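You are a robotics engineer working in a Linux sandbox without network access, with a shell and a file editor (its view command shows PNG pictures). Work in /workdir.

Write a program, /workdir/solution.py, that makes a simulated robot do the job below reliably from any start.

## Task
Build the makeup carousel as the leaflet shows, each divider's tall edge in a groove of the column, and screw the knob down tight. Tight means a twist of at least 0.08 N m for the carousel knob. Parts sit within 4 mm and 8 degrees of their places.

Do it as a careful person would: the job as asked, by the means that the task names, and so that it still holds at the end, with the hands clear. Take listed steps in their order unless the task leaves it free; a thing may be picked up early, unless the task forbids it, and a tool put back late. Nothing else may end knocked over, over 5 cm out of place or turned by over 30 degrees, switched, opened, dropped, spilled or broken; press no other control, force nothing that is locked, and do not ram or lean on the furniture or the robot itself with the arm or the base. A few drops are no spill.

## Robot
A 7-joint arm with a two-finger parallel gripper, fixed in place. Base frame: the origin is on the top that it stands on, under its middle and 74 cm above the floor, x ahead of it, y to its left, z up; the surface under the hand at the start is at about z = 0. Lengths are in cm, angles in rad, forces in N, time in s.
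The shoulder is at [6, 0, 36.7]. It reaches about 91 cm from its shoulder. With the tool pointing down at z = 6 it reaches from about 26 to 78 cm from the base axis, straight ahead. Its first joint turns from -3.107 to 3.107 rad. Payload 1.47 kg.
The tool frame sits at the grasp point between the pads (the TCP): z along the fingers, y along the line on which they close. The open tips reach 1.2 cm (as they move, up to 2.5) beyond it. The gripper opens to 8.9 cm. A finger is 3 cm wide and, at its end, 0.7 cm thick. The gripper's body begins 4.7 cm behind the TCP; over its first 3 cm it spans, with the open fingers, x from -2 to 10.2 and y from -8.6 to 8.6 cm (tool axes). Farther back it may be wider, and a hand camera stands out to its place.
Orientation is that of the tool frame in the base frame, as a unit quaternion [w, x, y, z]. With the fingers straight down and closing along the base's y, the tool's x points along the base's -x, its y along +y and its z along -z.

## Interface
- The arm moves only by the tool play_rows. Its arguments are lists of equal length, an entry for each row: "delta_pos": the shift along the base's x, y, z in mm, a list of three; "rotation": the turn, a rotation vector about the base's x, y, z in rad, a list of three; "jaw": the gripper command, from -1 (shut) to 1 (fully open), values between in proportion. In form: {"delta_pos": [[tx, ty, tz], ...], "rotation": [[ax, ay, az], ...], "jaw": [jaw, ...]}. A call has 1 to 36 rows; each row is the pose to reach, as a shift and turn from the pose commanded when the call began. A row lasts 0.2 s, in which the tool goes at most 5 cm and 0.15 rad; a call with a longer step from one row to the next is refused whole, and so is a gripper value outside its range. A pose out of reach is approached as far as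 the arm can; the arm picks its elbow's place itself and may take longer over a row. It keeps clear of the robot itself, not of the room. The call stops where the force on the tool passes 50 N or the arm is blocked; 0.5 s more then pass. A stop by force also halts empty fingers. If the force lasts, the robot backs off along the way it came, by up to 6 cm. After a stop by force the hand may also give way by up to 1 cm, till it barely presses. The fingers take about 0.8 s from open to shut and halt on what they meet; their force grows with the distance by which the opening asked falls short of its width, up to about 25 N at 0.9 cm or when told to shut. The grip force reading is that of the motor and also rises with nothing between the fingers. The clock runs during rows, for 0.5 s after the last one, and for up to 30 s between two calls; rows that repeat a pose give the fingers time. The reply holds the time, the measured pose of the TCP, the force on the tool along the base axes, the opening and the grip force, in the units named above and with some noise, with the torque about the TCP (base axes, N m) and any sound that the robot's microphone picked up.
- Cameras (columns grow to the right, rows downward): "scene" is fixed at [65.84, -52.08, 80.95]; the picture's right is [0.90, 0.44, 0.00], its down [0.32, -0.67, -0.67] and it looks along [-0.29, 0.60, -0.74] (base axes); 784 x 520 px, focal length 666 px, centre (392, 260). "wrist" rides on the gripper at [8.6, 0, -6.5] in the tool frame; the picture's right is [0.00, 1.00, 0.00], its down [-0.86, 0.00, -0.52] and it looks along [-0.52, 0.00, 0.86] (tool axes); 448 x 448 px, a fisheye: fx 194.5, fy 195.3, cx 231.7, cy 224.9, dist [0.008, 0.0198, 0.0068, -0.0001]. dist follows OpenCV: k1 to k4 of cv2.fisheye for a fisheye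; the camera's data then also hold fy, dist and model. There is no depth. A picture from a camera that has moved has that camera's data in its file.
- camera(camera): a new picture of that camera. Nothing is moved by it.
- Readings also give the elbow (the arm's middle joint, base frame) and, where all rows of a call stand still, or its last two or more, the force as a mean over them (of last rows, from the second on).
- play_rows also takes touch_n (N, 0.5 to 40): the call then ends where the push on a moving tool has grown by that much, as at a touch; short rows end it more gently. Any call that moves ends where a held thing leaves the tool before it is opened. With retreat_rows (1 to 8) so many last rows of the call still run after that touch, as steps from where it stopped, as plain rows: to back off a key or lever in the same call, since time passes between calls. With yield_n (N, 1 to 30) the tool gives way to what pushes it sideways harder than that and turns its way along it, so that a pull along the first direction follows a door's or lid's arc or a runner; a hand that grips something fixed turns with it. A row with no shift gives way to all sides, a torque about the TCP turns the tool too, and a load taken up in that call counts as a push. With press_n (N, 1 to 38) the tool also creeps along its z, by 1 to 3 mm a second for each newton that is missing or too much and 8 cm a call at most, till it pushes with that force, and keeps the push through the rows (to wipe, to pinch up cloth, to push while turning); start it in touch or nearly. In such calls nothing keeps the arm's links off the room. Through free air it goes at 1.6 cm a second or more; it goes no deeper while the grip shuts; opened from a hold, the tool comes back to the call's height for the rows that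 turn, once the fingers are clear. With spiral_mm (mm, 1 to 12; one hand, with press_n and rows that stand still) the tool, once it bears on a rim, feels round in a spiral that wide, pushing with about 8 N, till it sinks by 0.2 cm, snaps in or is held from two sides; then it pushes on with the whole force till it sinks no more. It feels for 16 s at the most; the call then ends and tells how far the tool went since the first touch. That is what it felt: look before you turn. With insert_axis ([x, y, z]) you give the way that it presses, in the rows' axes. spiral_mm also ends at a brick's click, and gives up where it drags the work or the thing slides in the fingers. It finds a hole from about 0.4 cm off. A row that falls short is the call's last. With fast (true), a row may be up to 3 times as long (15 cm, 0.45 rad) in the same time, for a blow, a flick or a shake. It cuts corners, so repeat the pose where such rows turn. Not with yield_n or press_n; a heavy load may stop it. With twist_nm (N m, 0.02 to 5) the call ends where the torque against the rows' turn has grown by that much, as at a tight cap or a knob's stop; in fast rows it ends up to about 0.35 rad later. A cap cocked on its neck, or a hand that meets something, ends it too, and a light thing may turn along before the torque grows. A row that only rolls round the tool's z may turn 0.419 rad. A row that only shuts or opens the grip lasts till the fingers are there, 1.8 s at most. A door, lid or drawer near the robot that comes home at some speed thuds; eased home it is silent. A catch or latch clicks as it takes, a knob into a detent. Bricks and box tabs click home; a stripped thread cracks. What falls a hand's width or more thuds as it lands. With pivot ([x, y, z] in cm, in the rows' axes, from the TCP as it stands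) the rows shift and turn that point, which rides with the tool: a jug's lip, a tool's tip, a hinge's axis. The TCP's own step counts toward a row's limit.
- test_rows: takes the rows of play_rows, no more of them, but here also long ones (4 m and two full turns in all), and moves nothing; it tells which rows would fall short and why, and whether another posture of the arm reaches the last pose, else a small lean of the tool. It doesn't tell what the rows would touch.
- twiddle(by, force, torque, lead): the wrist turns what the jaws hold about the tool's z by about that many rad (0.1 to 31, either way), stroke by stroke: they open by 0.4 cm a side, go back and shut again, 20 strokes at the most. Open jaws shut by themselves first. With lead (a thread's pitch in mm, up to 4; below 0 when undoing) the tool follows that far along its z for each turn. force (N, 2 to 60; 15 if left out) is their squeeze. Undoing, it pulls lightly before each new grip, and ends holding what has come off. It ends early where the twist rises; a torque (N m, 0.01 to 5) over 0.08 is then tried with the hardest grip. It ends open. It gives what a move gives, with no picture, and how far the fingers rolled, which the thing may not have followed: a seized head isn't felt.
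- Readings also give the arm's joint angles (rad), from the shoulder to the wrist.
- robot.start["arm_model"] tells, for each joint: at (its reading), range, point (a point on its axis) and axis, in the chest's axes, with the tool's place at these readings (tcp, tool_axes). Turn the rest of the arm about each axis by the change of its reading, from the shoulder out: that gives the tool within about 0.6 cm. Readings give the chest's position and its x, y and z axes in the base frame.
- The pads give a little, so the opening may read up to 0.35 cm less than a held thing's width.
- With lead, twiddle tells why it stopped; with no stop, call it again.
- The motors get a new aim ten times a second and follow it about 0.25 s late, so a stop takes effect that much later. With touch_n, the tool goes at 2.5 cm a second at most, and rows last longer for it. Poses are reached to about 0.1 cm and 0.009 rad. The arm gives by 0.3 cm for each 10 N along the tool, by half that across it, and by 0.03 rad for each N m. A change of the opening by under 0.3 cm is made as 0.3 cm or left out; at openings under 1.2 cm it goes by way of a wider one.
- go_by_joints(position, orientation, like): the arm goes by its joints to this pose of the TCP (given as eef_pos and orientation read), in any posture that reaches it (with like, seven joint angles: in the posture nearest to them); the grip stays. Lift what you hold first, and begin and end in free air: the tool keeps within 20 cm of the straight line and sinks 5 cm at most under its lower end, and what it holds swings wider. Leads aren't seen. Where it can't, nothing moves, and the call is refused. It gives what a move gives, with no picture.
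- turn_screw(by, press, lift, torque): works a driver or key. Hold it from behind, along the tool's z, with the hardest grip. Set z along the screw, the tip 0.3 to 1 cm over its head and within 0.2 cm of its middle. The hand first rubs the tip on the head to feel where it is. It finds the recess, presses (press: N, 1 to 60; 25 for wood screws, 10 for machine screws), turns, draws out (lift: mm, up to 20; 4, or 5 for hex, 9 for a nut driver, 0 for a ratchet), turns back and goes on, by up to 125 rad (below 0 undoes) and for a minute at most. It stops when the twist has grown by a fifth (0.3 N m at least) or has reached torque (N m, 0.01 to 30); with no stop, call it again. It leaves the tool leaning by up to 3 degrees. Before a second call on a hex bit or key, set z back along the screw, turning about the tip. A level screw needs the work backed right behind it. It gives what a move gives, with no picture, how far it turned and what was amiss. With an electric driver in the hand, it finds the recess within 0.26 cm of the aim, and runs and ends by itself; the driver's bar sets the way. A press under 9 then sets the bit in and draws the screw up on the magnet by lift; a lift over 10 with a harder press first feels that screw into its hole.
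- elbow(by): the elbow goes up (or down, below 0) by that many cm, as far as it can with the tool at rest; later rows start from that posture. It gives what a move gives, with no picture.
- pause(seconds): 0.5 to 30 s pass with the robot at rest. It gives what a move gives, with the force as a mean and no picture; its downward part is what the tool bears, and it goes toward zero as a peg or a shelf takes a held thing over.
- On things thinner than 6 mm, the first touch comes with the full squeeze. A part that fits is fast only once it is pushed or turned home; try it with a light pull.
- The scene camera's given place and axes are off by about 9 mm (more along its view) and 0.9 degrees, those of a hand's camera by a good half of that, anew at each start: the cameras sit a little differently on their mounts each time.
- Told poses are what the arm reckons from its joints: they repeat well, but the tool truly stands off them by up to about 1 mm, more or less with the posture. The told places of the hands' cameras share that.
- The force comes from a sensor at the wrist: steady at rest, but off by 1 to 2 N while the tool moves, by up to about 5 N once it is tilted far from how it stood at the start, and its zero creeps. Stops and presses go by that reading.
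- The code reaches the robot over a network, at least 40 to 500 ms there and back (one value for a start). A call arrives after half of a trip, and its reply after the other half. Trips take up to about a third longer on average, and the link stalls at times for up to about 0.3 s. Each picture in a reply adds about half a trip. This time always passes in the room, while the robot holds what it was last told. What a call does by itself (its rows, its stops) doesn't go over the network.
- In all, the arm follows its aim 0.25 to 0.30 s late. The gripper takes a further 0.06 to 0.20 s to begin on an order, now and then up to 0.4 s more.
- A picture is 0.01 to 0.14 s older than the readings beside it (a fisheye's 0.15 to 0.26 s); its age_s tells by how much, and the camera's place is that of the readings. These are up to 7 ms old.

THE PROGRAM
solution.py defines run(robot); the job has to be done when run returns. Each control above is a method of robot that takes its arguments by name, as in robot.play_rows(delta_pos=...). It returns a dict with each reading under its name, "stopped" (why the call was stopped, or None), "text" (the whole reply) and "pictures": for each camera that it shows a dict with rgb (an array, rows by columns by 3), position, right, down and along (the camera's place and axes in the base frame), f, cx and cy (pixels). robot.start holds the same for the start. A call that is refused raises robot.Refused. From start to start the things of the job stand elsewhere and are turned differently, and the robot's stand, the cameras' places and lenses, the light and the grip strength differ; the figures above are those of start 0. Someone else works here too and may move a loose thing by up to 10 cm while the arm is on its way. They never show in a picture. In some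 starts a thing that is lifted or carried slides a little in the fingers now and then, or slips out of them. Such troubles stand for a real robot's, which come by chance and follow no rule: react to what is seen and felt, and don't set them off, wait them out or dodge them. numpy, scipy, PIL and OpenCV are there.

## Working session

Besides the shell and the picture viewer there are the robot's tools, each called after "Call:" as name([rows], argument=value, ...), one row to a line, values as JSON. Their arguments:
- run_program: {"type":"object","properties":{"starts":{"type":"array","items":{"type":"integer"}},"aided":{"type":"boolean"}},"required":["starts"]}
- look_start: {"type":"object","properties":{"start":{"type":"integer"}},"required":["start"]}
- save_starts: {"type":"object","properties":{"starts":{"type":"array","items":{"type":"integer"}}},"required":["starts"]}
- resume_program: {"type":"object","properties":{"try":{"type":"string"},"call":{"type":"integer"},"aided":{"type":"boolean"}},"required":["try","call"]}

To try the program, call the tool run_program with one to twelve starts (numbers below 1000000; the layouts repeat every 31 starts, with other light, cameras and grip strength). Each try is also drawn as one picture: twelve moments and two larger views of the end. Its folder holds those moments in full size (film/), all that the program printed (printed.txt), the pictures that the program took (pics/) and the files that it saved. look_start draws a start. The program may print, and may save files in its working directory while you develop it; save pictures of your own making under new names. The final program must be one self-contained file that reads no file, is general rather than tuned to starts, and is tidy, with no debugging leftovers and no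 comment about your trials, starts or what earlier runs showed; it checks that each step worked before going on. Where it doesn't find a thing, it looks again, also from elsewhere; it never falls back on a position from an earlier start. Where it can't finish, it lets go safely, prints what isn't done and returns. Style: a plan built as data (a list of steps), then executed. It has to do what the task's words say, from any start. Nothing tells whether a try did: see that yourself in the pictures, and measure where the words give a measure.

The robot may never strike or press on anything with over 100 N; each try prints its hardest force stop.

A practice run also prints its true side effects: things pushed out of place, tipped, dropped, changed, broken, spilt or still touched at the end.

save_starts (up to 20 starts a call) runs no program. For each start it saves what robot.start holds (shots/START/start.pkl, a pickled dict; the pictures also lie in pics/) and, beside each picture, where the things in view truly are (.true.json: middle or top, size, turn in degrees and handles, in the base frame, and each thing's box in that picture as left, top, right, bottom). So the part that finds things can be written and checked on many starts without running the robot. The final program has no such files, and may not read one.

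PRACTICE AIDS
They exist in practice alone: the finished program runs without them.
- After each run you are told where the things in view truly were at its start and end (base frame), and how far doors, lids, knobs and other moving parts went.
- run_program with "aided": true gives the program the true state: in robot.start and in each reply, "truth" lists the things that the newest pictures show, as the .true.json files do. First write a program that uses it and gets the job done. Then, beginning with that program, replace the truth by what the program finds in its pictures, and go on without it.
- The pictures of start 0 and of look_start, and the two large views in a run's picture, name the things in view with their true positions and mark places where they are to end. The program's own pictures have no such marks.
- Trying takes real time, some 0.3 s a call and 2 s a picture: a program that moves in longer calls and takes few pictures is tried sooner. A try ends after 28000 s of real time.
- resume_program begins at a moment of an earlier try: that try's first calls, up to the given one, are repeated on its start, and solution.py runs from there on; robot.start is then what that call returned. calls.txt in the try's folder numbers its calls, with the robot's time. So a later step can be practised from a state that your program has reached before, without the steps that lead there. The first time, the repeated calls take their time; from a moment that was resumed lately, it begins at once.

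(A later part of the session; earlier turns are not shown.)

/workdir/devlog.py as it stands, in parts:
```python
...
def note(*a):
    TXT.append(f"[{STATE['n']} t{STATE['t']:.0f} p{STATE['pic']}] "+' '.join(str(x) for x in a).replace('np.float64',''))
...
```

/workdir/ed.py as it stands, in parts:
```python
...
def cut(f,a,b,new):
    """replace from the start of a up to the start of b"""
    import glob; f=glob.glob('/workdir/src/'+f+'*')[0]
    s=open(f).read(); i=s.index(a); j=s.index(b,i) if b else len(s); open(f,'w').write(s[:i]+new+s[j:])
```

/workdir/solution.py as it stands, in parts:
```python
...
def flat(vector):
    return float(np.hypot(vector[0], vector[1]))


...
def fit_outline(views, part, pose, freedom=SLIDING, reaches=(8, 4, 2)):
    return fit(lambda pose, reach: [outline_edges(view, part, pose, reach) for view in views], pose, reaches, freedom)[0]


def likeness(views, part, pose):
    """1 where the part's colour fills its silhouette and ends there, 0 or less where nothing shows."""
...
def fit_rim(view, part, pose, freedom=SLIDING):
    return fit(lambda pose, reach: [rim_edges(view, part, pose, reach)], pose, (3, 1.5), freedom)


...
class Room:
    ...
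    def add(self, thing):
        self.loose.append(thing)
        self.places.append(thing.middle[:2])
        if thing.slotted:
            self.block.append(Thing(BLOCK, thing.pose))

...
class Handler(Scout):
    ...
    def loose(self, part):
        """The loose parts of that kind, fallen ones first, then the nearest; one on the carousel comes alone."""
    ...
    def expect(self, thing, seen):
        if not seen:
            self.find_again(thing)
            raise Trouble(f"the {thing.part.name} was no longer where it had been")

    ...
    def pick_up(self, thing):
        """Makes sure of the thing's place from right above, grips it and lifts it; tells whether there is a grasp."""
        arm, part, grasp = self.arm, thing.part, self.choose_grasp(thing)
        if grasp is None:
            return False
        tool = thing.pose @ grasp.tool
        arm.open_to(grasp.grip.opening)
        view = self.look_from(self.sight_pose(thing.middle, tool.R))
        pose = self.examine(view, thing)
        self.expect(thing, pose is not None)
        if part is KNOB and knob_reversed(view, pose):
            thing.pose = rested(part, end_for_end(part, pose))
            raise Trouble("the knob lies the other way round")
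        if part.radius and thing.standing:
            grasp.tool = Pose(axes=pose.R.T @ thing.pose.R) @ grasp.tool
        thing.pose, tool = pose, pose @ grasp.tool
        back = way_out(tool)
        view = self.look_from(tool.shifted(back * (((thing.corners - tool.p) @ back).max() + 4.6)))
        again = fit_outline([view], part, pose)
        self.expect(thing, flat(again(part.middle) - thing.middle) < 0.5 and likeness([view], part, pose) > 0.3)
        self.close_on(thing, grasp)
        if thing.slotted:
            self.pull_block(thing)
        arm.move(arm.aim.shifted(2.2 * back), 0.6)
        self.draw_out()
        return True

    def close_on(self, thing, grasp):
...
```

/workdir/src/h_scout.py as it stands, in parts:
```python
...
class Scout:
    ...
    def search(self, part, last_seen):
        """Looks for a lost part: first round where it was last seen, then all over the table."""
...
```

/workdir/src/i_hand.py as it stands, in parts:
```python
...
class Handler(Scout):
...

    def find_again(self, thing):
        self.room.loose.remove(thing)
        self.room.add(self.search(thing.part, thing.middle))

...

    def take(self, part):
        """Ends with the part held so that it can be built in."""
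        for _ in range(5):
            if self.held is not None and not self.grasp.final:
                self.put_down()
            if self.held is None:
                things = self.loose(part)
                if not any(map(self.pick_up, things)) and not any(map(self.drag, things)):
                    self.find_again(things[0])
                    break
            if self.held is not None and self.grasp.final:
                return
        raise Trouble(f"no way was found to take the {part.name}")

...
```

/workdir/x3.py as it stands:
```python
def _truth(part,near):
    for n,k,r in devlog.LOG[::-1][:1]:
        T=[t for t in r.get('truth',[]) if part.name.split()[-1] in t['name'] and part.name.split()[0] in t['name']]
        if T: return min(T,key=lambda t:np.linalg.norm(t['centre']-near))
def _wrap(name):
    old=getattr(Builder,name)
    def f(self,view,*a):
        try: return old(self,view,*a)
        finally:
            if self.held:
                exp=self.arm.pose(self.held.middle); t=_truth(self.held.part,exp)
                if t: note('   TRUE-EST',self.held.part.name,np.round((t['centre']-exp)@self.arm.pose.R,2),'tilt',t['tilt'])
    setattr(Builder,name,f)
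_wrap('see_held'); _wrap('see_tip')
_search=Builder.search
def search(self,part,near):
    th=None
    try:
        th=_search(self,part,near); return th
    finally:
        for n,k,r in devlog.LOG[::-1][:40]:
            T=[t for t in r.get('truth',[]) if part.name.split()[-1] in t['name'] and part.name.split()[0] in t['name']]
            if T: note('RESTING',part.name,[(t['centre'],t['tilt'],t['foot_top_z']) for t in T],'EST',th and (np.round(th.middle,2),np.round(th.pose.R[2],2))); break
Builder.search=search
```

```bash
cd /workdir && sed -n 760,1122p solution.py
```

```text
        if np.linalg.norm(on_line.p - self.pose.p) < 0.3:
            self.aim = on_line
        return True

    def press(self, force):
        """Pushes down, giving way sideways, until the tool sinks no more."""
        for _ in range(5):
            before = self.pose.p[2]
            self.play([self.aim] * 12, press_n=force, yield_n=2, insert_axis=[0, 0, -1])
            self.aim = self.pose
            if self.pose.p[2] > before - 0.4:
                return

    def settle(self, point, target, axes, tolerance=0.025):
        """Brings a point of the tool's frame over a target more exactly than one move does."""
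        goal = Pose(target - axes @ point, axes)
        self.move(goal, 1.5)
        for _ in range(8):
            error = (target - self.pose(point)) * [1, 1, 0]
            if flat(error) < tolerance:
                return
            goal = goal.shifted(0.4 * error)
            self.play([goal.shifted(0.3 * UP), goal])

    def open_to(self, width):
        self.jaw = float(np.clip(width / 4.45 - 1, -1, 1))
        self.play([self.aim])

    def jump(self, goal):
        """Goes by the joints, ending with the elbow straight over the line to the wrist."""
        x, y, z, w = Rotation.from_matrix(goal.R).as_quat()
        posture = [bearing(wrist_of(goal)), 0, 0, 2, 0, 1.2, -twist_of(goal)]
        self.take_over(self.robot.go_by_joints(position=goal.p.tolist(), orientation=[w, x, y, z], like=posture))

    def twiddle(self, **options):
        """Turns what lies between the fingers; tells whether the twist rose to the torque asked for."""
        self.take_over(self.robot.twiddle(**options))
        self.jaw = float(np.clip(self.width / 4.45 - 1, -1, 1))
        return "twist" in (self.reading["stopped"] or "")

    def take_over(self, reading):
        """Goes on from where a call has left the tool."""
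        self.reading = reading
        self.aim = self.pose
        if "left the tool" in (reading["stopped"] or ""):
            raise Slipped("it slipped out of the fingers")


# ---------------------------------------------------------------- what stands where

def outside(excess):
    return np.linalg.norm(np.maximum(excess, 0), axis=-1) + np.minimum(excess.max(-1), 0)


def box_gaps(points, low, high):
    return outside(np.maximum(low - points, points - high))


def cylinder_gaps(points, radius, height):
    return outside(np.c_[np.hypot(points[:, 0], points[:, 1]) - radius, abs(points[:, 2] - height / 2) - height / 2])


@dataclass(eq=False)
class Thing:
    part: Part
    pose: Pose

    @property
    def middle(self):
        return self.pose(self.part.middle)

    @property
    def corners(self):
        return self.pose(self.part.corners)

    @property
    def standing(self):
        return self.pose.R[2, 2] > 1 - 1e-9

    @property
    def slotted(self):
        """Whether this is a divider that stands in its block."""
        return self.part is DIVIDER and self.standing and self.pose.p[2] > SLOT_FLOOR / 2

    def gaps(self, points):
        """The distance of each point from this thing, below 0 inside it."""
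        local, part = self.pose.inverse()(points), self.part
        if part is DIVIDER:
            sides = ConvexHull(part.corners[:, [0, 2]]).equations
            return outside(np.c_[(local[:, [0, 2]] @ sides[:, :2].T + sides[:, 2]).max(1), abs(local[:, 1]) - 0.2])
        if not part.radius:
            return box_gaps(local, part.corners.min(0), part.corners.max(0))
        solid = cylinder_gaps(local, part.corners[:, 0].max(), part.height)
        if part.colour != "white":
            return solid
        return np.maximum(solid, -cylinder_gaps(local - 0.4 * UP, part.radius - 0.3, 20))


class Room:
    """The things that the hand has to keep clear of."""

    def __init__(self):
        self.leaflet = None
        self.foot = None
        self.block = []
        self.loose = []
        self.built = []     # with poses relative to the foot
        self.places = [np.zeros(2)]     # where things have been seen to stand: there is table between them

    def carousel(self):
        return [Thing(FOOT, self.foot)] + [Thing(thing.part, self.foot @ thing.pose) for thing in self.built]

    def add(self, thing):
        self.loose.append(thing)
        self.places.append(thing.middle[:2])
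        if thing.slotted:
            self.block.append(Thing(BLOCK, thing.pose))

    def fixture_gaps(self, points):
        """Distances from the robot's stand, the leaflet and the wall behind it."""
        gaps = [box_gaps(points, [-14.3, -13.3, 6.8], [14.3, 22.3, 10.2]), cylinder_gaps(points - [6, 0, 0], 8, 45)]
        if self.leaflet is not None:
            behind, beside, height = self.leaflet.inverse()(points).T
            gaps += [outside(np.c_[0.45 * height - 0.89 * behind, abs(beside) - 21, height - 26.5]), 21 - behind]
        return np.min(gaps, axis=0)

    def gaps(self, points, without=()):
        """Distances from everything but the things named; FOOT stands for the whole carousel."""
        gaps = [self.fixture_gaps(points)]
        things = [thing for thing in self.loose + self.block if thing not in without]
        if self.foot is not None and FOOT not in without:
            gaps.append(cylinder_gaps(points - self.foot.p, 0.8, ROD_TIP.height))
            things += self.carousel()
        gaps += [thing.gaps(points) - 0.4 * (thing.part is DIVIDER) for thing in things]    # or it slips between points
        return np.min(gaps, axis=0)

    def clearance(self, points, without=()):
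        return self.gaps(points, without).min()

    def suits_arm(self, tool):
        """Whether the arm reaches the pose and, where the tool leans, keeps its wrist off everything."""
        if overreach(tool) or abs(twist_of(tool)) > MAX_TWIST:
            return False
        joint = wrist_joint(tool)
        return lean_of(tool) < 0.5 or min(self.clearance(joint[None]), joint[2]) > WRIST_RADIUS

    def beyond(self, point):
        """How far a point lies outside the part of the table that is known to be there."""
        return max((ConvexHull(self.places, qhull_options="QJ").equations @ np.r_[point[:2], 1]).max(), 0)

    def has_space_for(self, part, pose):
        """Rules out drawings on the leaflet, and pieces of the robot or of other things."""
        others = [thing for thing in self.loose if thing.part is part] + [FOOT] * (part is FOOT)
        return self.clearance(pose([part.middle]), others) > (0.3 if part.colour == "pink" else 1.0)

    def blank_out(self, view, part, point):
        """The view without the things that could be taken for the part, or could hide it at that point."""
        things = self.loose + self.block + self.carousel()[bool(self.built):]
        reach = np.linalg.norm(point - view.camera.p) - 1.5
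        blanked = [thing for thing in things if thing.part.colour == part.colour
                   or thing.part is not LARGE_DISH and np.linalg.norm(thing.middle - view.camera.p) < reach]
        bodies = [thing.corners for thing in blanked]
        if self.leaflet is not None:
            face = np.linspace(np.linspace(*LEAFLET.corners[:2], 7), np.linspace(*LEAFLET.corners[:1:-1], 7), 5)
            bodies += [self.leaflet(face[i:i + 2, j:j + 2].reshape(-1, 3)) for i in range(4) for j in range(6)]
        return view.without(bodies, [thing.corners for thing in things if thing.part is SMALL_DISH and thing not in blanked])


# ---------------------------------------------------------------- moving about and finding things

SURVEY_HEIGHT, SIGHT_HEIGHT = 40.0, 18.5
CLEAR_HEIGHT = ROD_TIP.height + 1.6     # the hand travels above this
CARRY_HEIGHT = CLEAR_HEIGHT + 1.0       # and what it holds above this
COUNTS = {LARGE_DISH: 1, COLUMN: 1, DIVIDER: 3, SMALL_DISH: 1, KNOB: 1}


class Scout:
    """Moves the hand about the table and keeps track of what stands where."""

    def __init__(self, robot):
        self.arm = Arm(robot)
        self.room = Room()
        self.held = None    # with its pose in the tool's frame
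        self.random = np.random.default_rng(0)
        scene = robot.start["pictures"]["scene"]
        self.workplace = scene["position"] - np.array(scene["along"]) * scene["position"][2] / scene["along"][2]

    # -- moving

    def body(self):
        points = hand_points(self.arm.width)
        return points if self.held is None else np.vstack([points, self.held.corners])

    def lifted(self, tool):
        """The pose, raised until the hand and its load are above everything that stands on the table."""
        lack = CLEAR_HEIGHT - tool(self.body())[:, 2].min()
        if self.held is not None:
            lack = max(lack, CARRY_HEIGHT - tool(self.held.corners)[:, 2].min())
        return tool.shifted(max(lack, 0) * UP)

    def cross(self, goal):
        """Up, across at the lowest height that is clear, and down to the goal; tells whether it got there."""
        arm, body, step = self.arm, self.body(), 4.0 if self.held is None else 3.0
        stages = [arm.aim, goal]
        if max(map(lean_of, stages)) > 0.5 and abs(twist_of(goal) - twist_of(arm.aim)) > 0.4:
            stages[1:1] = map(plumb, stages[:])     # turning a leaning tool would flip the wrist
        lowest = max(self.lifted(pose).p[2] for pose in stages)
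        for height in np.arange(lowest, max(lowest + 1, 46), 2.5):
            way = [pose for leg in zip(stages, stages[1:]) for pose in crossing(*leg, height, step)]
            if min(self.room.clearance(pose(body)) for pose in way) > 1.2:
                break
        rise = line(arm.aim, way[0], step) if way[0].p[2] > arm.aim.p[2] + 0.1 else []
        descent = line(way[-1], goal, step) if np.linalg.norm(way[-1].p - goal.p) > 0.01 else []
        arrived = arm.play(rise + way + descent)
        if arm.reading["stopped"]:
            raise Trouble(f"the arm was stopped on its way ({arm.reading['stopped']})")
        return arrived

    def straighten_arm(self, goal):
        """Brings the elbow back over the line to the wrist, high up in free air short of the goal."""
        gate = self.lifted(plumb(goal) if lean_of(goal) > 0.5 else goal).shifted(6 * UP)
        gate = self.free_pose(gate.shifted(heading(bearing(gate.p)) * (40 - flat(wrist_of(gate) - SHOULDER))))
        self.cross(gate)
        with contextlib.suppress(self.arm.robot.Refused):
            self.arm.jump(gate)

    def travel(self, goal):
        """Goes over everything to above the goal, and feels its way down from there."""
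        arm, goal = self.arm, within_reach(goal)
        above = within_reach(self.lifted(goal))
        cramped = flat(wrist_of(goal) - SHOULDER) < 29
        swing = arm.elbow_swing + 10 * np.linalg.norm(turn_between(arm.aim.R, goal.R)) * cramped
        if swing > (7 if cramped else 16 if self.held is None else 24):
            self.straighten_arm(above)
        if not self.cross(above) or arm.wrist_flipped:
            self.straighten_arm(above)
            if not self.cross(above):
                raise Trouble("the arm does not get there")
        if above.p[2] > goal.p[2] + 0.05 and arm.feel(goal.p - above.p, 5, 0.5):
            raise Trouble("the hand met something on its way down")

    def free_pose(self, pose):
        """The pose, brought within reach and raised until the hand is clear there."""
        body, pose = self.body(), self.lifted(pose)
        while self.room.clearance(within_reach(pose)(body)) < 1.2 and pose.p[2] < SURVEY_HEIGHT:
            pose = pose.shifted(UP)
        return within_reach(pose)

    def sight_pose(self, point, axes, height=SIGHT_HEIGHT):
        """The tool's pose with the camera straight over the point, or as nearly so as keeps it well in view."""
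        tool = Pose(point - axes @ self.arm.camera, axes).at_height(height)
        sight = axes @ np.clip(axes[2] / axes[2, 2], [-0.52, -0.3, 1], [0.2, 0.3, 1])
        return self.free_pose(tool.shifted(sight * [1, 1, 0] * (tool(self.arm.camera) - point)[2] / sight[2]))

    def look_from(self, pose):
        self.travel(pose)
        return self.arm.look()

    # -- finding

    def twists(self):
        return np.array([2.1, 0, -2.1]) * np.copysign(1, twist_of(self.arm.aim))

    def station(self, point, height):
        away = np.clip(flat(point - SHOULDER), 34, 50 if self.room.leaflet is None else 64)
        return (SHOULDER + away * heading(bearing(point))) * [1, 1, 0] + UP * height

    def survey(self, point, height=SURVEY_HEIGHT):
        """Three views from round a point."""
        centre = self.station(point, height)
        yaws = bearing(centre) + self.twists()
        return [self.look_from(self.free_pose(Pose(centre + 4 * heading(yaw), pointing_down(yaw)))) for yaw in yaws]

    def stations(self):
        """Places from which to look over the table, the likeliest first."""
        centre = self.station(self.workplace, 0)
        outward, sideways = heading(bearing(centre)), heading(bearing(centre) + np.pi / 2)
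        return [centre + 18 * shift for shift in (0, sideways - outward / 2, -sideways - outward / 2, outward)]

    def spot(self, views, part, span=55, base=0.0):
        """Poses at which these views show the part standing."""
        centre = np.mean([view.tool.p for view in views], axis=0)
        guesses = divider_guesses(views, centre, span) if part is DIVIDER else round_guesses(views, part, centre, span, base)
        return [pose for pose in best_matches(views, part, guesses) if base or self.room.has_space_for(part, pose)]

    def spot_dividers(self, views):
        """From afar they merge into one pink patch, so that patch gets a survey of its own."""
        centre = np.mean([view.tool.p for view in views], axis=0)
        patches = sorted(blobs(views, DIVIDER, centre, 55, 5.0), key=lambda blob: -blob[2])
        points = [np.r_[middle, 0] for middle, _, _ in patches]
        points = [point for point in points if self.room.has_space_for(DIVIDER, Pose(point))]
        if not points:
            return []
        near = np.mean([point for point in points if flat(point - points[0]) < 13], axis=0)
        return self.spot(self.survey(near, 26), DIVIDER, 25)

    def missing(self):
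        known = [thing.part for thing in self.room.loose + self.room.built]
        return [part for part, count in COUNTS.items() if known.count(part) < count]

    def take_stock(self, views):
        """Enters those of the missing parts that the views show."""
        for part in self.missing():
            for pose in (self.spot_dividers(views) if part is DIVIDER else self.spot(views, part))[:COUNTS[part]]:
                if all(flat(pose(part.middle) - thing.middle) > 3 for thing in self.room.loose):
                    self.room.add(Thing(part, pose))

    def get_bearings(self):
        """Finds the leaflet and the foot, calibrates the camera over the foot and finds the other parts."""
        arm, room = self.arm, self.room
        arm.move(arm.aim.at_height(SURVEY_HEIGHT), 4)
        first = self.station(self.workplace, SURVEY_HEIGHT)
        self.cross(Pose(first, turn(UP * (bearing(first) - bearing(arm.aim.p))) @ arm.aim.R))
        yaw = bearing(first) + self.twists()[0]
        arm.jump(Pose(first + 4 * heading(yaw), pointing_down(yaw)))
        for station in self.stations()[:1] + self.stations():
            arm.mount = np.zeros(6)
            views = self.survey(station)
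            room.leaflet = room.leaflet or find_leaflet(views, station, 60)
            feet = self.spot(views, FOOT)
            if feet and self.calibrate(views, feet[0]):
                break
        else:
            raise Trouble("the foot was not found")
        room.places.append(room.foot.p[:2])
        self.take_stock(views)
        for station in [room.foot.p, *self.stations()[1:]]:
            if self.missing():
                self.take_stock(self.survey(station))

    def calibrate(self, views, foot):
        """Works out the camera's mount from the foot, its rod and the dishes; tells whether all agrees."""
        arm, room = self.arm, self.room
        room.foot = foot
        marks = [(FOOT, foot)] + [(part, pose) for part in (LARGE_DISH, SMALL_DISH) for pose in self.spot(views, part)[:1]]
        axes = [pointing_down(bearing(foot.p) + twist) for twist in self.twists()]
        middling = [self.look_from(self.sight_pose(foot.p - 5 * axes[0][:, 0], axes[0], 30)),
                    self.look_from(self.sight_pose(foot.p + 3 * axes[0][:, 0], axes[0], 21))]
        seen = views + middling
        marks = [(*mark, seen) for mark in marks]
        arm.mount, (room.foot, *_), _ = calibrate(seen, marks, arm.mount, (14, 8, 4, 2, 1.5), 0.3)
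        close = [self.look_from(self.sight_pose(room.foot.p, each)) for each in axes]
        marks = [(FOOT, room.foot, middling + close), (ROD_TIP, room.foot, close)]
        arm.mount, (room.foot, _), share = calibrate(seen + close, marks, arm.mount, (3, 2, 1.5), 1.0)
        views += middling
        return share > 0.7 and min(likeness([view], FOOT, room.foot) for view in close) > 0.6

    def spot_fallen(self, views, part, centre, span):
        """(likeness, pose) of the best match for the part, standing or not, that is no other known thing."""
        views = [self.room.blank_out(view, part, centre) for view in views]
        step = span / 45
        points = np.mgrid[-span:span:step, -span:span:step, 0.3:15:step].reshape(3, -1).T + centre * [1, 1, 0]
        seen = np.ma.masked_invalid([view.sample(view.shade(part), points) for view in views])
        points = points[(seen.mean(0).filled(0) > 0.8) & (seen.count(0) >= 2)]
        points = points[self.room.fixture_gaps(points) > 0.3]
        if not len(points):
            return 0.0, None
        guesses = fallen_guesses(views, part, self.random.choice(points, 320), self.random)
        standing = self.spot(views, part, span + 8)
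        poses = [fit_outline(views, part, guess, TUMBLING, (4, 2, 2)) for guess in guesses + standing]
        matches = [(likeness(views, part, pose) + 0.03 * (pose in standing), pose) for pose in poses + standing]
        return max(matches, key=lambda match: match[0])
```

```bash
cd /workdir && sed -n 1200,1250p solution.py; sed -n 1400,1690p solution.py; sed -n 1761,1840p solution.py
```

```text
    grazing: bool = False   # whether the fingertips go right down to what the part lies on


def way_out(tool):
    """The steepest direction in which the open fingers leave a part."""
    return unit(UP - tool.R[2, 1] * tool.R[:, 1])


def putting_pitch(grasp):
    """The tool's pitch for putting the part down: upright if the hand allows it, else on its side, or None."""
    corners, hand = grasp.tool.inverse()(grasp.grip.part.corners), hand_points(grasp.grip.width)
    for quarter in (0, 1, -1) if grasp.grip.width > 1 else (0,):
        pitch = wrap(grasp.pitch + quarter * np.pi / 2)
        true_pitch = pitch - LEANING * (grasp.grip.width > 8 and not quarter)
        up = pointing_down(0, true_pitch)[2]
        if -0.8 < true_pitch < 1.3 and (hand @ up).min() > (corners @ up).min() - 0.35 * abs(quarter):
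            return pitch
    return None


class Handler(Scout):
    """Takes things, keeps track of them in the hand and puts them down."""

    def __init__(self, robot):
        super().__init__(robot)
        self.grasp = None
        self.misses = 0             # failed attempts at the present step
        self.block_leeway = 4.0     # how far the dividers' block may still be moved

    # -- choosing a grasp

    def conceivable_grasps(self, thing):
        """(cost, grasp) for all that the arm can reach, cheapest first."""
        options = []
        for grip in (grip for grip in GRIPS if grip.part is thing.part):
            for yaw, pitch in itertools.product(grip.yaws, PITCHES):
                grasp = Grasp(grip, grip.tool(yaw, pitch), pitch)
                tool = thing.pose @ grasp.tool
                if lean_of(tool) > 1.0 or not self.room.suits_arm(tool) or overreach(tool.shifted(4 * UP)):
                    continue
                grasp.final = grip.builds and abs(pitch) < 0.5 and (thing.standing or thing.part.colour != "gold")
                chance = self.random.uniform(0, 0.3 * self.misses)
                options.append((0.1 * abs(twist_of(tool)) + 3 * lean_of(tool) + 4 * (not grasp.final) + chance, grasp))
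        return sorted(options, key=lambda option: option[0])

    def fit_fingers(self, thing, grasp):
        """Draws a grasp back until the fingertips are free; tells whether they still reach the part."""
        tool = thing.pose @ grasp.tool
        back, tip = way_out(tool), finger_points(grasp.grip.opening)[0] + grasp.grip.advance * UP
        tips = tool(np.vstack([tip, tip * [1, -1, 1]]))
        depth = ((tool([0, 0, PAD - finger_retreat(grasp.grip.width)]) - tips) @ back).max()

    def drags(self, thing):
        """Shifts that bring the thing into the open and scrape along few others, the best first."""
        room, points = self.room, thing.pose(surface(thing.part, 100, self.random)[0]) + 0.5 * UP
        points = np.vstack([points[::8], points * [1, 1, 0] + UP * points[:, 2].max()])    # it can climb what it lies on

        def score(shift):
            end = (thing.middle + shift) * [1, 1, 0]
            swept = np.vstack([points + share * shift for share in np.linspace(0.1, 1, 12)])
            scraped = np.mean(room.gaps(swept, [thing]) < 0.4) * flat(shift)
            awkward = max(abs(flat(end - SHOULDER) - 46) - 16, 0) + room.beyond(end)
            space = room.clearance(end + np.outer([1, 4, 8], UP), [thing])
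            return min(space, 11) - 15 * scraped - 0.6 * awkward - 0.1 * flat(shift)

        shifts = sorted((far * heading(angle) for far in (5, 10, 15) for angle in ALL_ROUND), key=score, reverse=True)
        return shifts[:20]

    def drag(self, thing):
        """Slides a thing into the open under the shut fingertips; tells whether there is a way to."""
        arm, hand, touches = self.arm, hand_points(0), self.touches(thing)[:25]
        for shift, tool in itertools.product(self.drags(thing), touches):
            way = [tool.shifted(share * shift) for share in (1, 0.5, 0.75, 0.25)]
            if all(self.room.suits_arm(pose) and self.room.clearance(pose(hand), [thing]) > 0.3 for pose in way):
                break
        else:
            return False
        arm.open_to(0)
        self.travel(tool.shifted(1.5 * UP))
        if arm.feel(-4 * UP, 3, 0.2):
            arm.play(line(arm.aim, arm.aim.shifted(shift), 0.75), press_n=5, touch_n=15, insert_axis=[0, 0, -1])
            arm.aim = arm.pose
        arm.move(self.lifted(arm.aim), 2)
        self.find_again(thing)
        return True

    # -- holding

    def check_grip(self):
        if abs(self.arm.width - self.grasp.grip.width) > 0.35:
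            raise Slipped("it slipped out of the fingers")

    def held_height(self):
        return self.arm.pose(self.held.pose.p)[2]

    # -- putting down

    def free_spot(self, pitch):
        """The tool's pose that rests the held part on a bare patch of the table, within easy reach."""
        room, body = self.room, self.body()
        rest = -(self.held.corners @ pointing_down(0, pitch)[2]).min()
        best, best_score = None, 0
        for away, angle, twist in itertools.product(range(30, 56, 3), np.arange(-1.2, 1.2, 0.08), (-1.2, 1.2)):
            angle += bearing(room.foot.p)
            tool = Pose(SHOULDER + away * heading(angle), pointing_down(angle + twist, pitch)).at_height(rest)
            thing = Thing(self.held.part, tool @ self.held.pose)
            beyond = room.beyond(thing.middle)
            space = min(room.clearance(thing.corners), 9) - 0.5 * beyond - self.random.uniform(0, 0.3 * self.misses)
            if beyond < 4 and space + 4 > best_score and room.suits_arm(tool):
                hand = min(room.clearance(tool.shifted(rise * UP)(body)) for rise in (0, 5, 10))
                score = space + min(hand, 4) - (thing.part is DIVIDER) * max(abs(wrap(thing.pose.yaw + np.pi - angle)) - 2, 0)
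                if hand > 1 and score > best_score:
                    best, best_score = tool, score
        if best is None:
            raise Trouble(f"there is no room to put the {self.held.part.name} down")
        return best

    def leaning_spot(self):
        """A divider's pose on the table, leaning on the large dish, that the hand gets to and can take it from."""
        room, hand, options = self.room, hand_points(self.grasp.grip.opening), []
        for angle, side in itertools.product(np.arange(0, 2 * np.pi, 0.12), (1, -1)):
            outward = heading(angle)
            axes = turn(LEANING * np.cross(outward, UP)) @ turn(UP * (angle + side * np.pi / 2))
            away = LARGE_DISH.radius + (SEATS[LARGE_DISH] + LARGE_DISH.height) * np.tan(LEANING) + 0.3
            plate = Thing(DIVIDER, Pose(room.foot.p + away * outward + 0.04 * UP - axes @ (DIVIDER.middle * [1, 0, 0]), axes))
            tool = plate.pose @ self.held.pose.inverse()
            tools = [tool.shifted(out * outward + rise * UP) for out, rise in ((0, 0), (0, 6), (3, 0), (3, 6), (3, 12))]
            if abs(twist_of(tool)) > 2.5 or tool(hand)[:, 2].min() < 0.2 or not all(map(room.suits_arm, tools)):
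                continue
            space = min(room.clearance(plate.corners + 3 * outward, [FOOT]), *(room.clearance(each(hand)) for each in tools))
            wrist = room.clearance(wrist_of(tool)[None])
            cost = abs(abs(twist_of(tool)) - 1.2) + 0.1 * flat(tool.p - self.arm.aim.p)
            cost += self.random.uniform(0, 0.5 * self.misses)
            if space > 0.3 and wrist > 7:
                options.append((cost - min(space, 2) - 0.3 * min(wrist, 14), plate))
        for _, plate in sorted(options, key=lambda option: option[0])[:12]:
            grasp = self.choose_grasp(plate)
            if grasp and grasp.final:
                return plate.pose
        return None

    def lean_on_dish(self, pose):
        """Stands the held divider against the large dish: on its own it would topple as the fingers open."""
        arm, tool = self.arm, pose @ self.held.pose.inverse()
        outward = unit((pose(DIVIDER.middle) - self.room.foot.p) * [1, 1, 0])
        self.travel(tool.shifted(3 * outward + 3 * UP))
        arm.feel(-4.5 * UP, 2.5, 0.15)
        if self.grasp.grip.width < 1:
            arm.press(12)       # brings its whole lower edge down, should it have turned in the fingers
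        clear = arm.pose.p[2] + 0.3
        arm.move(arm.aim.shifted(1.5 * UP))
        arm.move(arm.aim.at_height(clear))
        arm.feel(-3 * outward, 2.5, 0.2)
        arm.feel(-0.6 * UP, 2, 0.08)
        self.check_grip()
        return pose

    def rest_on_table(self, pitch, upright):
        arm = self.arm
        self.travel(self.free_spot(pitch).shifted(3 * UP))
        self.check_grip()
        arm.feel(-4.5 * UP, 2.5, 0.15)
        self.check_grip()
        pose = arm.pose @ self.held.pose
        return Pose.upright(*pose.p[:2], 0, pose.yaw) if upright else rested(self.held.part, pose)

    def put_down(self):
        """Rests the held part, upright if the grasp allows it, to be taken anew."""
        part, pitch = self.held.part, putting_pitch(self.grasp)
        pitch = self.grasp.pitch if pitch is None else pitch
        upright = abs(pitch - self.grasp.pitch) < 1
        spot = self.leaning_spot() if upright and part is DIVIDER else None
        self.room.add(Thing(part, self.rest_on_table(pitch, upright) if spot is None else self.lean_on_dish(spot)))
        self.release()

    def release(self):
        """Opens the fingers and draws them up, clear of the part."""
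        arm, self.held = self.arm, None
        arm.open_to(self.grasp.grip.opening)
        arm.move(arm.aim.shifted(4 * way_out(arm.aim)), 1.6)
        arm.move(self.lifted(arm.aim))


# ---------------------------------------------------------------- building

KNOB_TIGHT = 13.05
LEAD, TIGHTENING = 1.25, 0.15               # of the thread, in mm and N m
ROD_WIDTH = 0.78
COLUMN_TOP = SEATS[COLUMN] + COLUMN.height
HOLE_TOP = {LARGE_DISH: 0.4, SMALL_DISH: 0.8}
GROOVE_BOTTOM = 0.88                        # from the rod's axis
GROOVE_PECKS = [(1.3, 0)] * 3 + [(1.6, beside) for beside in (0, 0.08, -0.08, 0.16, -0.16)]
ROD_PECKS = np.vstack([circle(radius, 0, count)[0] for radius, count in ((0, 1), (0.18, 6), (0.36, 10))])


class Builder(Handler):
    """Puts the parts on the carousel."""

    def built(self, part):
        return [thing for thing in self.room.built if thing.part is part]

    # -- seeing

    def see_carousel(self, view):
        """Updates the carousel's place from the disc that looks widest from above; tells whether it is there."""
        room = self.room
        disc = max((thing for thing in room.carousel() if thing.part.radius > 5),
                   key=lambda thing: thing.part.radius / (view.camera.p[2] - thing.corners[:, 2].max()))
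        view = view.without([view.tool(self.held.corners)] if self.held else [])
        pose = fit_outline([view], disc.part, disc.pose)
        pose, share = fit_rim(view, disc.part, pose, FLOATING[:3] if room.built else SLIDING)
        if share < 0.55 or likeness([view], disc.part, pose) < 0.2 or abs(pose.p[2] - disc.pose.p[2]) > 0.7:
            return False
        room.foot = Pose(pose.p * [1, 1, 0])
        if self.built(COLUMN) and not self.built(SMALL_DISH):
            column = self.built(COLUMN)[0]
            pose, share = fit_column(view, room.foot @ column.pose)
            if share < 0.6:
                return False
            room.foot = Pose(pose.p * [1, 1, 0])
            spin = Pose.upright(0, 0, 0, pose.yaw - column.pose.yaw)
            for thing in room.built:
                thing.pose = spin @ thing.pose
        return True

    def find_carousel(self):
        """Looks for the carousel anew, by its widest disc."""
        room = self.room
        disc = room.carousel()[min(len(room.built), 1)]
        for station in [room.foot.p, *self.stations()]:
            views = self.survey(station, 36)
            views = [view.without([view.tool(self.held.corners)] if self.held else []) for view in views]
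            for pose in self.spot(views, disc.part, 30, disc.pose.p[2]):
                room.foot = Pose(pose.p * [1, 1, 0])
                return
        raise Trouble("the carousel was not found")

    def look_at_carousel(self, axes, height=SIGHT_HEIGHT):
        """A view from straight over the rod, after which the carousel's place is known exactly."""
        for _ in range(3):
            view = self.look_from(self.sight_pose(self.room.foot.p, axes, height))
            before = self.room.foot.p
            if not self.see_carousel(view):
                self.find_carousel()
            elif flat(self.room.foot.p - before) < 0.5:
                return view
        raise Trouble("the carousel does not look as it should")

    def see_held(self, view):
        """Updates the place of the held round part in the hand."""
        self.check_grip()
        part, held = self.held.part, self.held.pose
        if part in HOLE_TOP:
            hole = held([0, 0, HOLE_TOP[part]])
            ray = find_hole(view, view.tool(hole))
            if ray is None:
                raise Trouble(f"the hole of the {part.name} is not to be seen")
            eye, ray = view.tool.inverse()(view.camera.p), ray @ view.tool.R
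            self.held.pose = held.shifted(eye + ray * (hole[1] - eye[1]) / ray[1] - hole)
        else:
            pose, share = fit_held(view, part, view.tool @ held)
            risen = pose.p[2] - (view.tool @ self.grasp.tool.inverse()).p[2]
            if share > 0.7 and risen < 0.25 and 0.3 < np.linalg.norm(pose.p - view.tool(held.p)) < 2.8:
                self.held.pose = view.tool.inverse() @ pose

    def see_tip(self, view, height=None):
        """Updates the held divider's place from its lower corner, whose height may be known; tells by how much."""
        self.check_grip()
        pose, eye = view.tool @ self.held.pose, view.camera.p
        ray = find_tip(view, pose)
        if ray is None:
            raise Trouble("the divider's corner is not to be seen")
        if height is None and (pose.p - eye) @ pose.R[:, 0] < 3:
            height = pose.p[2] - 2.5    # a slide can't be seen from right over the edge, so a long one is assumed
        elif height is None:
            height = min(eye[2] + ray[2] * ((pose.p - eye) @ pose.R[:, 0]) / (ray @ pose.R[:, 0]), pose.p[2])
        corner = eye + ray * (height - eye[2]) / ray[2]
        self.held.pose = Pose(view.tool.inverse()(corner), self.held.pose.R)
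        return np.linalg.norm(corner - pose.p)

    def confirm(self, thing):
        """Looks whether a part just let go sits in its place."""
        room, part = self.room, thing.part
        pose = room.foot @ thing.pose
        yaws = [self.arm.aim.yaw] if part.radius else pose.yaw + np.array([1, -1]) * np.pi / 2
        yaw = min(yaws, key=lambda yaw: abs(wrap(yaw - bearing(pose.p))))
        self.arm.open_to(8.9)
        above = Pose(pose(part.middle), pointing_down(yaw)).at_height(pose.p[2] + part.height + 7)
        view = self.look_from(self.free_pose(above))
        if part.colour == "white":
            seen = fit_rim(view, part, fit_outline([view], part, pose), FLOATING[:3])[0]
        else:
            seen = fit_outline([view], part, pose, np.c_[[UP, pose.R[:, 0]], np.zeros((2, 3))][:1 + (part is DIVIDER)])
        error, leeway = seen.p - pose.p, {KNOB: 0.3, DIVIDER: 0.42}.get(part, 0.6)
        return flat(error) < 0.5 and -0.7 < error[2] < leeway and likeness([view], part, seen) > 0.2

    def leave(self, thing):
        """Lets go of a part on the carousel and enters it as built if it is seen to sit in its place."""
        self.release()
        if not self.confirm(thing):
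            self.room.add(self.search(thing.part, self.room.foot.p))
            raise Trouble(f"the {thing.part.name} does not sit in its place")
        self.room.built.append(thing)

    # -- putting parts on

    def choose_seat(self, yaws, offset=0.0):
        """Of the given directions of the held part on the carousel, the one that suits the arm best."""
        def score(yaw):
            seat = Pose.upright(*self.room.foot.p[:2], SEATS[self.held.part], yaw) @ Pose([offset, 0, 0])
            tools = [seat.at_height(z) @ self.held.pose.inverse() for z in (seat.p[2], 8, CARRY_HEIGHT) if z >= seat.p[2]]
            room = min(self.room.clearance(tool(hand), [FOOT]) for tool in tools)
            twist = abs(twist_of(tools[0]))
            return min(room, 4) - 0.3 * twist - 10 * (twist > MAX_TWIST) - 10 * max(abs(overreach(tool)) for tool in tools)

        hand = hand_points(self.grasp.grip.opening)
        return max(yaws, key=score)

    def holding_at(self, point, yaw):
        """The tool's pose with the held part upright at that point."""
        return Pose.upright(*point, yaw) @ self.held.pose.inverse()

    def lower(self, seat, margin):
        """Lowers the held part along its guide to the seat, easing off sideways loads and pushing harder if it sticks."""
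        arm, hanging = self.arm, self.arm.force
        for force in (5, 7, 9, 12, 15):
            if not arm.feel(-UP * (self.held_height() - seat + margin), force) or self.held_height() < seat + 0.25:
                break
            arm.play([arm.aim])
            arm.play([arm.aim.shifted((arm.force - hanging) * [0.03, 0.03, 0])])

    def is_caught(self):
        """Whether the rod keeps the held part from moving sideways."""
        arm, start = self.arm, self.arm.aim
        caught = [arm.feel(start.p + 0.4 * side * start.R[:, 1] - arm.aim.p, 2.5, 0.05) for side in (1, -1)]
        arm.move(start)
        return all(caught)

    def find_rod(self, yaw):
        """Pecks about over the rod's tip until the held part's hole takes it."""
        arm, part = self.arm, self.held.part
        for index, peck in enumerate(ROD_PECKS):
            if self.held_height() > SEATS[part] + 1.2:
                raise Trouble("the divider did not go down to its seat")
        self.leave(Thing(part, seat))

    def screw_down(self, part):
        """Turns the knob until it stops with the twist asked for, and looks whether it has gone down."""
        arm, room, knob = self.arm, self.room, self.built(part)[0]
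        axes = pointing_down(bearing(room.foot.p))
        self.look_at_carousel(axes, 22)
        arm.open_to(5.4)
        self.travel(Pose(room.foot.p + UP * (SEATS[part] + 3.6), axes))
        if self.misses:
            arm.twiddle(by=-4, force=15, lead=-LEAD)
        stopped = any(arm.twiddle(by=20, force=15, torque=TIGHTENING, lead=LEAD) for _ in range(4))
        arm.open_to(5.4)
        arm.move(arm.aim.shifted(5 * UP), 1.2)
        if not (self.confirm(Thing(part, knob.pose.at_height(KNOB_TIGHT))) and stopped):
            raise Trouble("the knob is not tight")

    def stand_back(self, part):
        """Takes the hand well clear, and looks whether the part on top of the carousel is still there."""
        view = self.look_at_carousel(pointing_down(bearing(self.room.foot.p)), 32)
        if likeness([view], part, self.room.foot.at_height(KNOB_TIGHT)) < 0.2:
            raise Trouble(f"the {part.name} is not to be seen on the carousel")

    # -- making room

    def space_for_dish(self, foot):
        rims = np.vstack([circle(radius, height)[0] for radius in (8.3, LARGE_DISH.radius) for height in (2, 4.6, 9)])
        return self.room.clearance(foot(rims), [FOOT] + [thing for thing in self.room.loose if thing.part is LARGE_DISH])

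    def shift_foot(self):
        """Takes the foot by its rod and sets it just far enough aside for the large dish to go down round it."""
        arm, room = self.arm, self.room

        def score(shift):
            halfway, end = (self.space_for_dish(room.foot.shifted(share * shift)) for share in (0.5, 1))
            return min(end, 3) + 10 * min(halfway + 1.5, 0) - 0.25 * flat(shift)

        shift = max((far * heading(angle) for far in range(2, 13) for angle in ALL_ROUND), key=score)
        hand = hand_points(3) + [0, 0, -10.5]
        axes = max((pointing_down(bearing(room.foot.p) + twist) for twist in (0, 1, -1, 2, -2)),
                   key=lambda axes: min(room.clearance(Pose(room.foot.p, axes)(hand), [FOOT]), 3))
        arm.open_to(3)
        self.look_at_carousel(axes)
        self.travel(Pose(room.foot.p + 10.5 * UP, axes))
        arm.open_to(0)
        with contextlib.suppress(Slipped):
            if abs(arm.width - ROD_WIDTH) < 0.25:
                arm.move(arm.aim.shifted(0.6 * UP), 0.3)
                arm.feel(shift, 5)
                arm.feel(-UP, 3, 0.1)
        room.foot = Pose(arm.pose.p * [1, 1, 0])
        arm.open_to(3)
        self.look_at_carousel(axes)

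    def make_room(self):
        """Sees to it that the large dish will go down round the foot, and that the knob can be taken after that."""
        room = self.room
        cramped = self.space_for_dish(room.foot) < 0.8
        if self.held is not None and (cramped or self.held.part is KNOB):
            self.put_down()
        if cramped:
            self.shift_foot()
        for knob in [thing for thing in room.loose if thing.part is KNOB and self.held is None]:
            if flat(knob.middle - room.foot.p) < 16 and room.fixture_gaps(knob.middle[None] + 3 * UP) < 9:
                if self.pick_up(knob):
                    self.put_down()

    def begin_with(self, part):
        self.make_room()
        self.thread_on(part)

    # -- when things go wrong

    def recover(self, trouble):
        """Gets the hand clear; looks for a part that has fallen, and has one that keeps failing taken anew."""
        arm = self.arm
        self.misses += 1
        if self.held is None:
```

```bash
cd /workdir && cat ed.py; python - <<'E'
import re
def sub(f,a,b):
    s=open(f).read(); assert s.count(a)==1,(f,a,s.count(a)); open(f,'w').write(s.replace(a,b))
sub('src/g_room.py','''class Thing:
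    part: Part
    pose: Pose
''','''class Thing:
    part: Part
    pose: Pose
    verified: bool = False      # whether a search has found it again at the very same place
''')
s=open('src/i_hand.py').read()
print(s[s.index('    def find_again'):s.index('    def take(')])
E
grep -n "def examine" -A18 src/h_scout.py
```

```text
def sub(f,a,b,c=1):
    f='/workdir/src/'+f
    import glob; f=glob.glob(f+'*')[0]
    s=open(f).read(); assert a in s,(f,a); open(f,'w').write(s.replace(a,b,c))
def cut(f,a,b,new):
    """replace from the start of a up to the start of b"""
    import glob; f=glob.glob('/workdir/src/'+f+'*')[0]
    s=open(f).read(); i=s.index(a); j=s.index(b,i) if b else len(s); open(f,'w').write(s[:i]+new+s[j:])
    def find_again(self, thing):
        self.room.loose.remove(thing)
        self.room.add(self.search(thing.part, thing.middle))

    def expect(self, thing, seen):
        if not seen:
            self.find_again(thing)
            raise Trouble(f"the {thing.part.name} was no longer where it had been")


214:    def examine(self, view, thing):
215-        """The thing's exact pose from a view from above, or None if it isn't there any more."""
216-        pose = fit_outline([view], thing.part, thing.pose)
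217-        note("examine", thing.part.name, np.round(pose(thing.part.middle) - thing.middle, 2), round(likeness([view], thing.part, pose), 2))  #dev
218-        if likeness([view], thing.part, pose) < 0.5:
219-            return None
220-        if thing.part is DIVIDER or not thing.standing:
221-            return pose
222-        if thing.part is COLUMN:
223-            exact, share = fit_column(view, pose)
224-        else:
225-            exact, share = fit_rim(view, thing.part, pose, FLOATING[:3] if thing.part.colour == "white" else SLIDING)
226-        note("   exact", np.round(exact.p, 2), np.round(exact.p - pose.p, 2), round(share, 2))  #dev
227-        return exact.at_height(pose.p[2]) if share > 0.6 and abs(exact.p[2] - pose.p[2]) < 0.6 else None
```

```bash
cd /workdir && python - <<'E'
from ed import *
sub('i','''        self.room.loose.remove(thing)
        self.room.add(self.search(thing.part, thing.middle))
''','''        self.room.loose.remove(thing)
        found = self.search(thing.part, thing.middle)
        found.verified = flat(found.middle - thing.middle) < 0.5
        self.room.add(found)
''')
cut('i','        again = fit_outline([view], part, pose)\n','        self.close_on(thing, grasp)','''        self.expect(thing, thing.verified or self.is_unmoved(view, thing))
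''')
s=open('src/h_scout.py').read().rstrip('\n')
s+='''

    def is_unmoved(self, view, thing):
        """Whether a view from close by, at a slant, shows the thing at its place."""
        part = thing.part
        pose = fit_outline([view], part, thing.pose)
        if part.colour == "white" and thing.standing:       # a dish's outer wall may lie in the shade, unlike its rim
            pose = fit_rim(view, part, pose)[0]
        note("hover", np.round(pose(part.middle) - thing.middle, 2), round(likeness([view], part, thing.pose), 2))  #dev
        return flat(pose(part.middle) - thing.middle) < 0.5 and likeness([view], part, thing.pose) > 0.3
'''
tail=open('src/h_scout.py').read()[len(open('src/h_scout.py').read().rstrip('\n')):]
print(repr(tail))
open('src/h_scout.py','w').write(s.rstrip('\n')+tail)
E
cat build.py; python build.py final && diff final_v2.py solution.py; cp solution.py final_v3.py; python build.py x3.py && wc -l solution.py
```

```text
'\n'
import glob,sys,re
src='\n'.join(open(f).read().rstrip('\n')+'\n' for f in sorted(glob.glob('/workdir/src/*.py')))
if 'final' in sys.argv:
    src='\n'.join(l for l in src.split('\n') if not l.endswith('#dev'))
else:
    src+='\n\nimport sys; sys.path.insert(0,"/workdir")\nfrom devlog import note, wrap_run\nimport devlog\n'
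    if len(sys.argv)>1: src+=open(sys.argv[1]).read()
    src+='\nrun=wrap_run(run)\n'
open('/workdir/solution.py','w').write(src); compile(src,'solution.py','exec'); print(src.count('\n'),'lines')
1915 lines
825a826
>     verified: bool = False      # whether a search has found it again at the very same place
1148a1150,1157
>     def is_unmoved(self, view, thing):
>         """Whether a view from close by, at a slant, shows the thing at its place."""
>         part = thing.part
>         pose = fit_outline([view], part, thing.pose)
>         if part.colour == "white" and thing.standing:       # a dish's outer wall may lie in the shade, unlike its rim
>             pose = fit_rim(view, part, pose)[0]
>         return flat(pose(part.middle) - thing.middle) < 0.5 and likeness([view], part, thing.pose) > 0.3
> 
1291c1300,1302
<         self.room.add(self.search(thing.part, thing.middle))
---
>         found = self.search(thing.part, thing.middle)
>         found.verified = flat(found.middle - thing.middle) < 0.5
>         self.room.add(found)
1330,1331c1341
<         again = fit_outline([view], part, pose)
<         self.expect(thing, flat(again(part.middle) - thing.middle) < 0.5 and likeness([view], part, pose) > 0.3)
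---
>         self.expect(thing, thing.verified or self.is_unmoved(view, thing))
1982 lines
1982 solution.py
```

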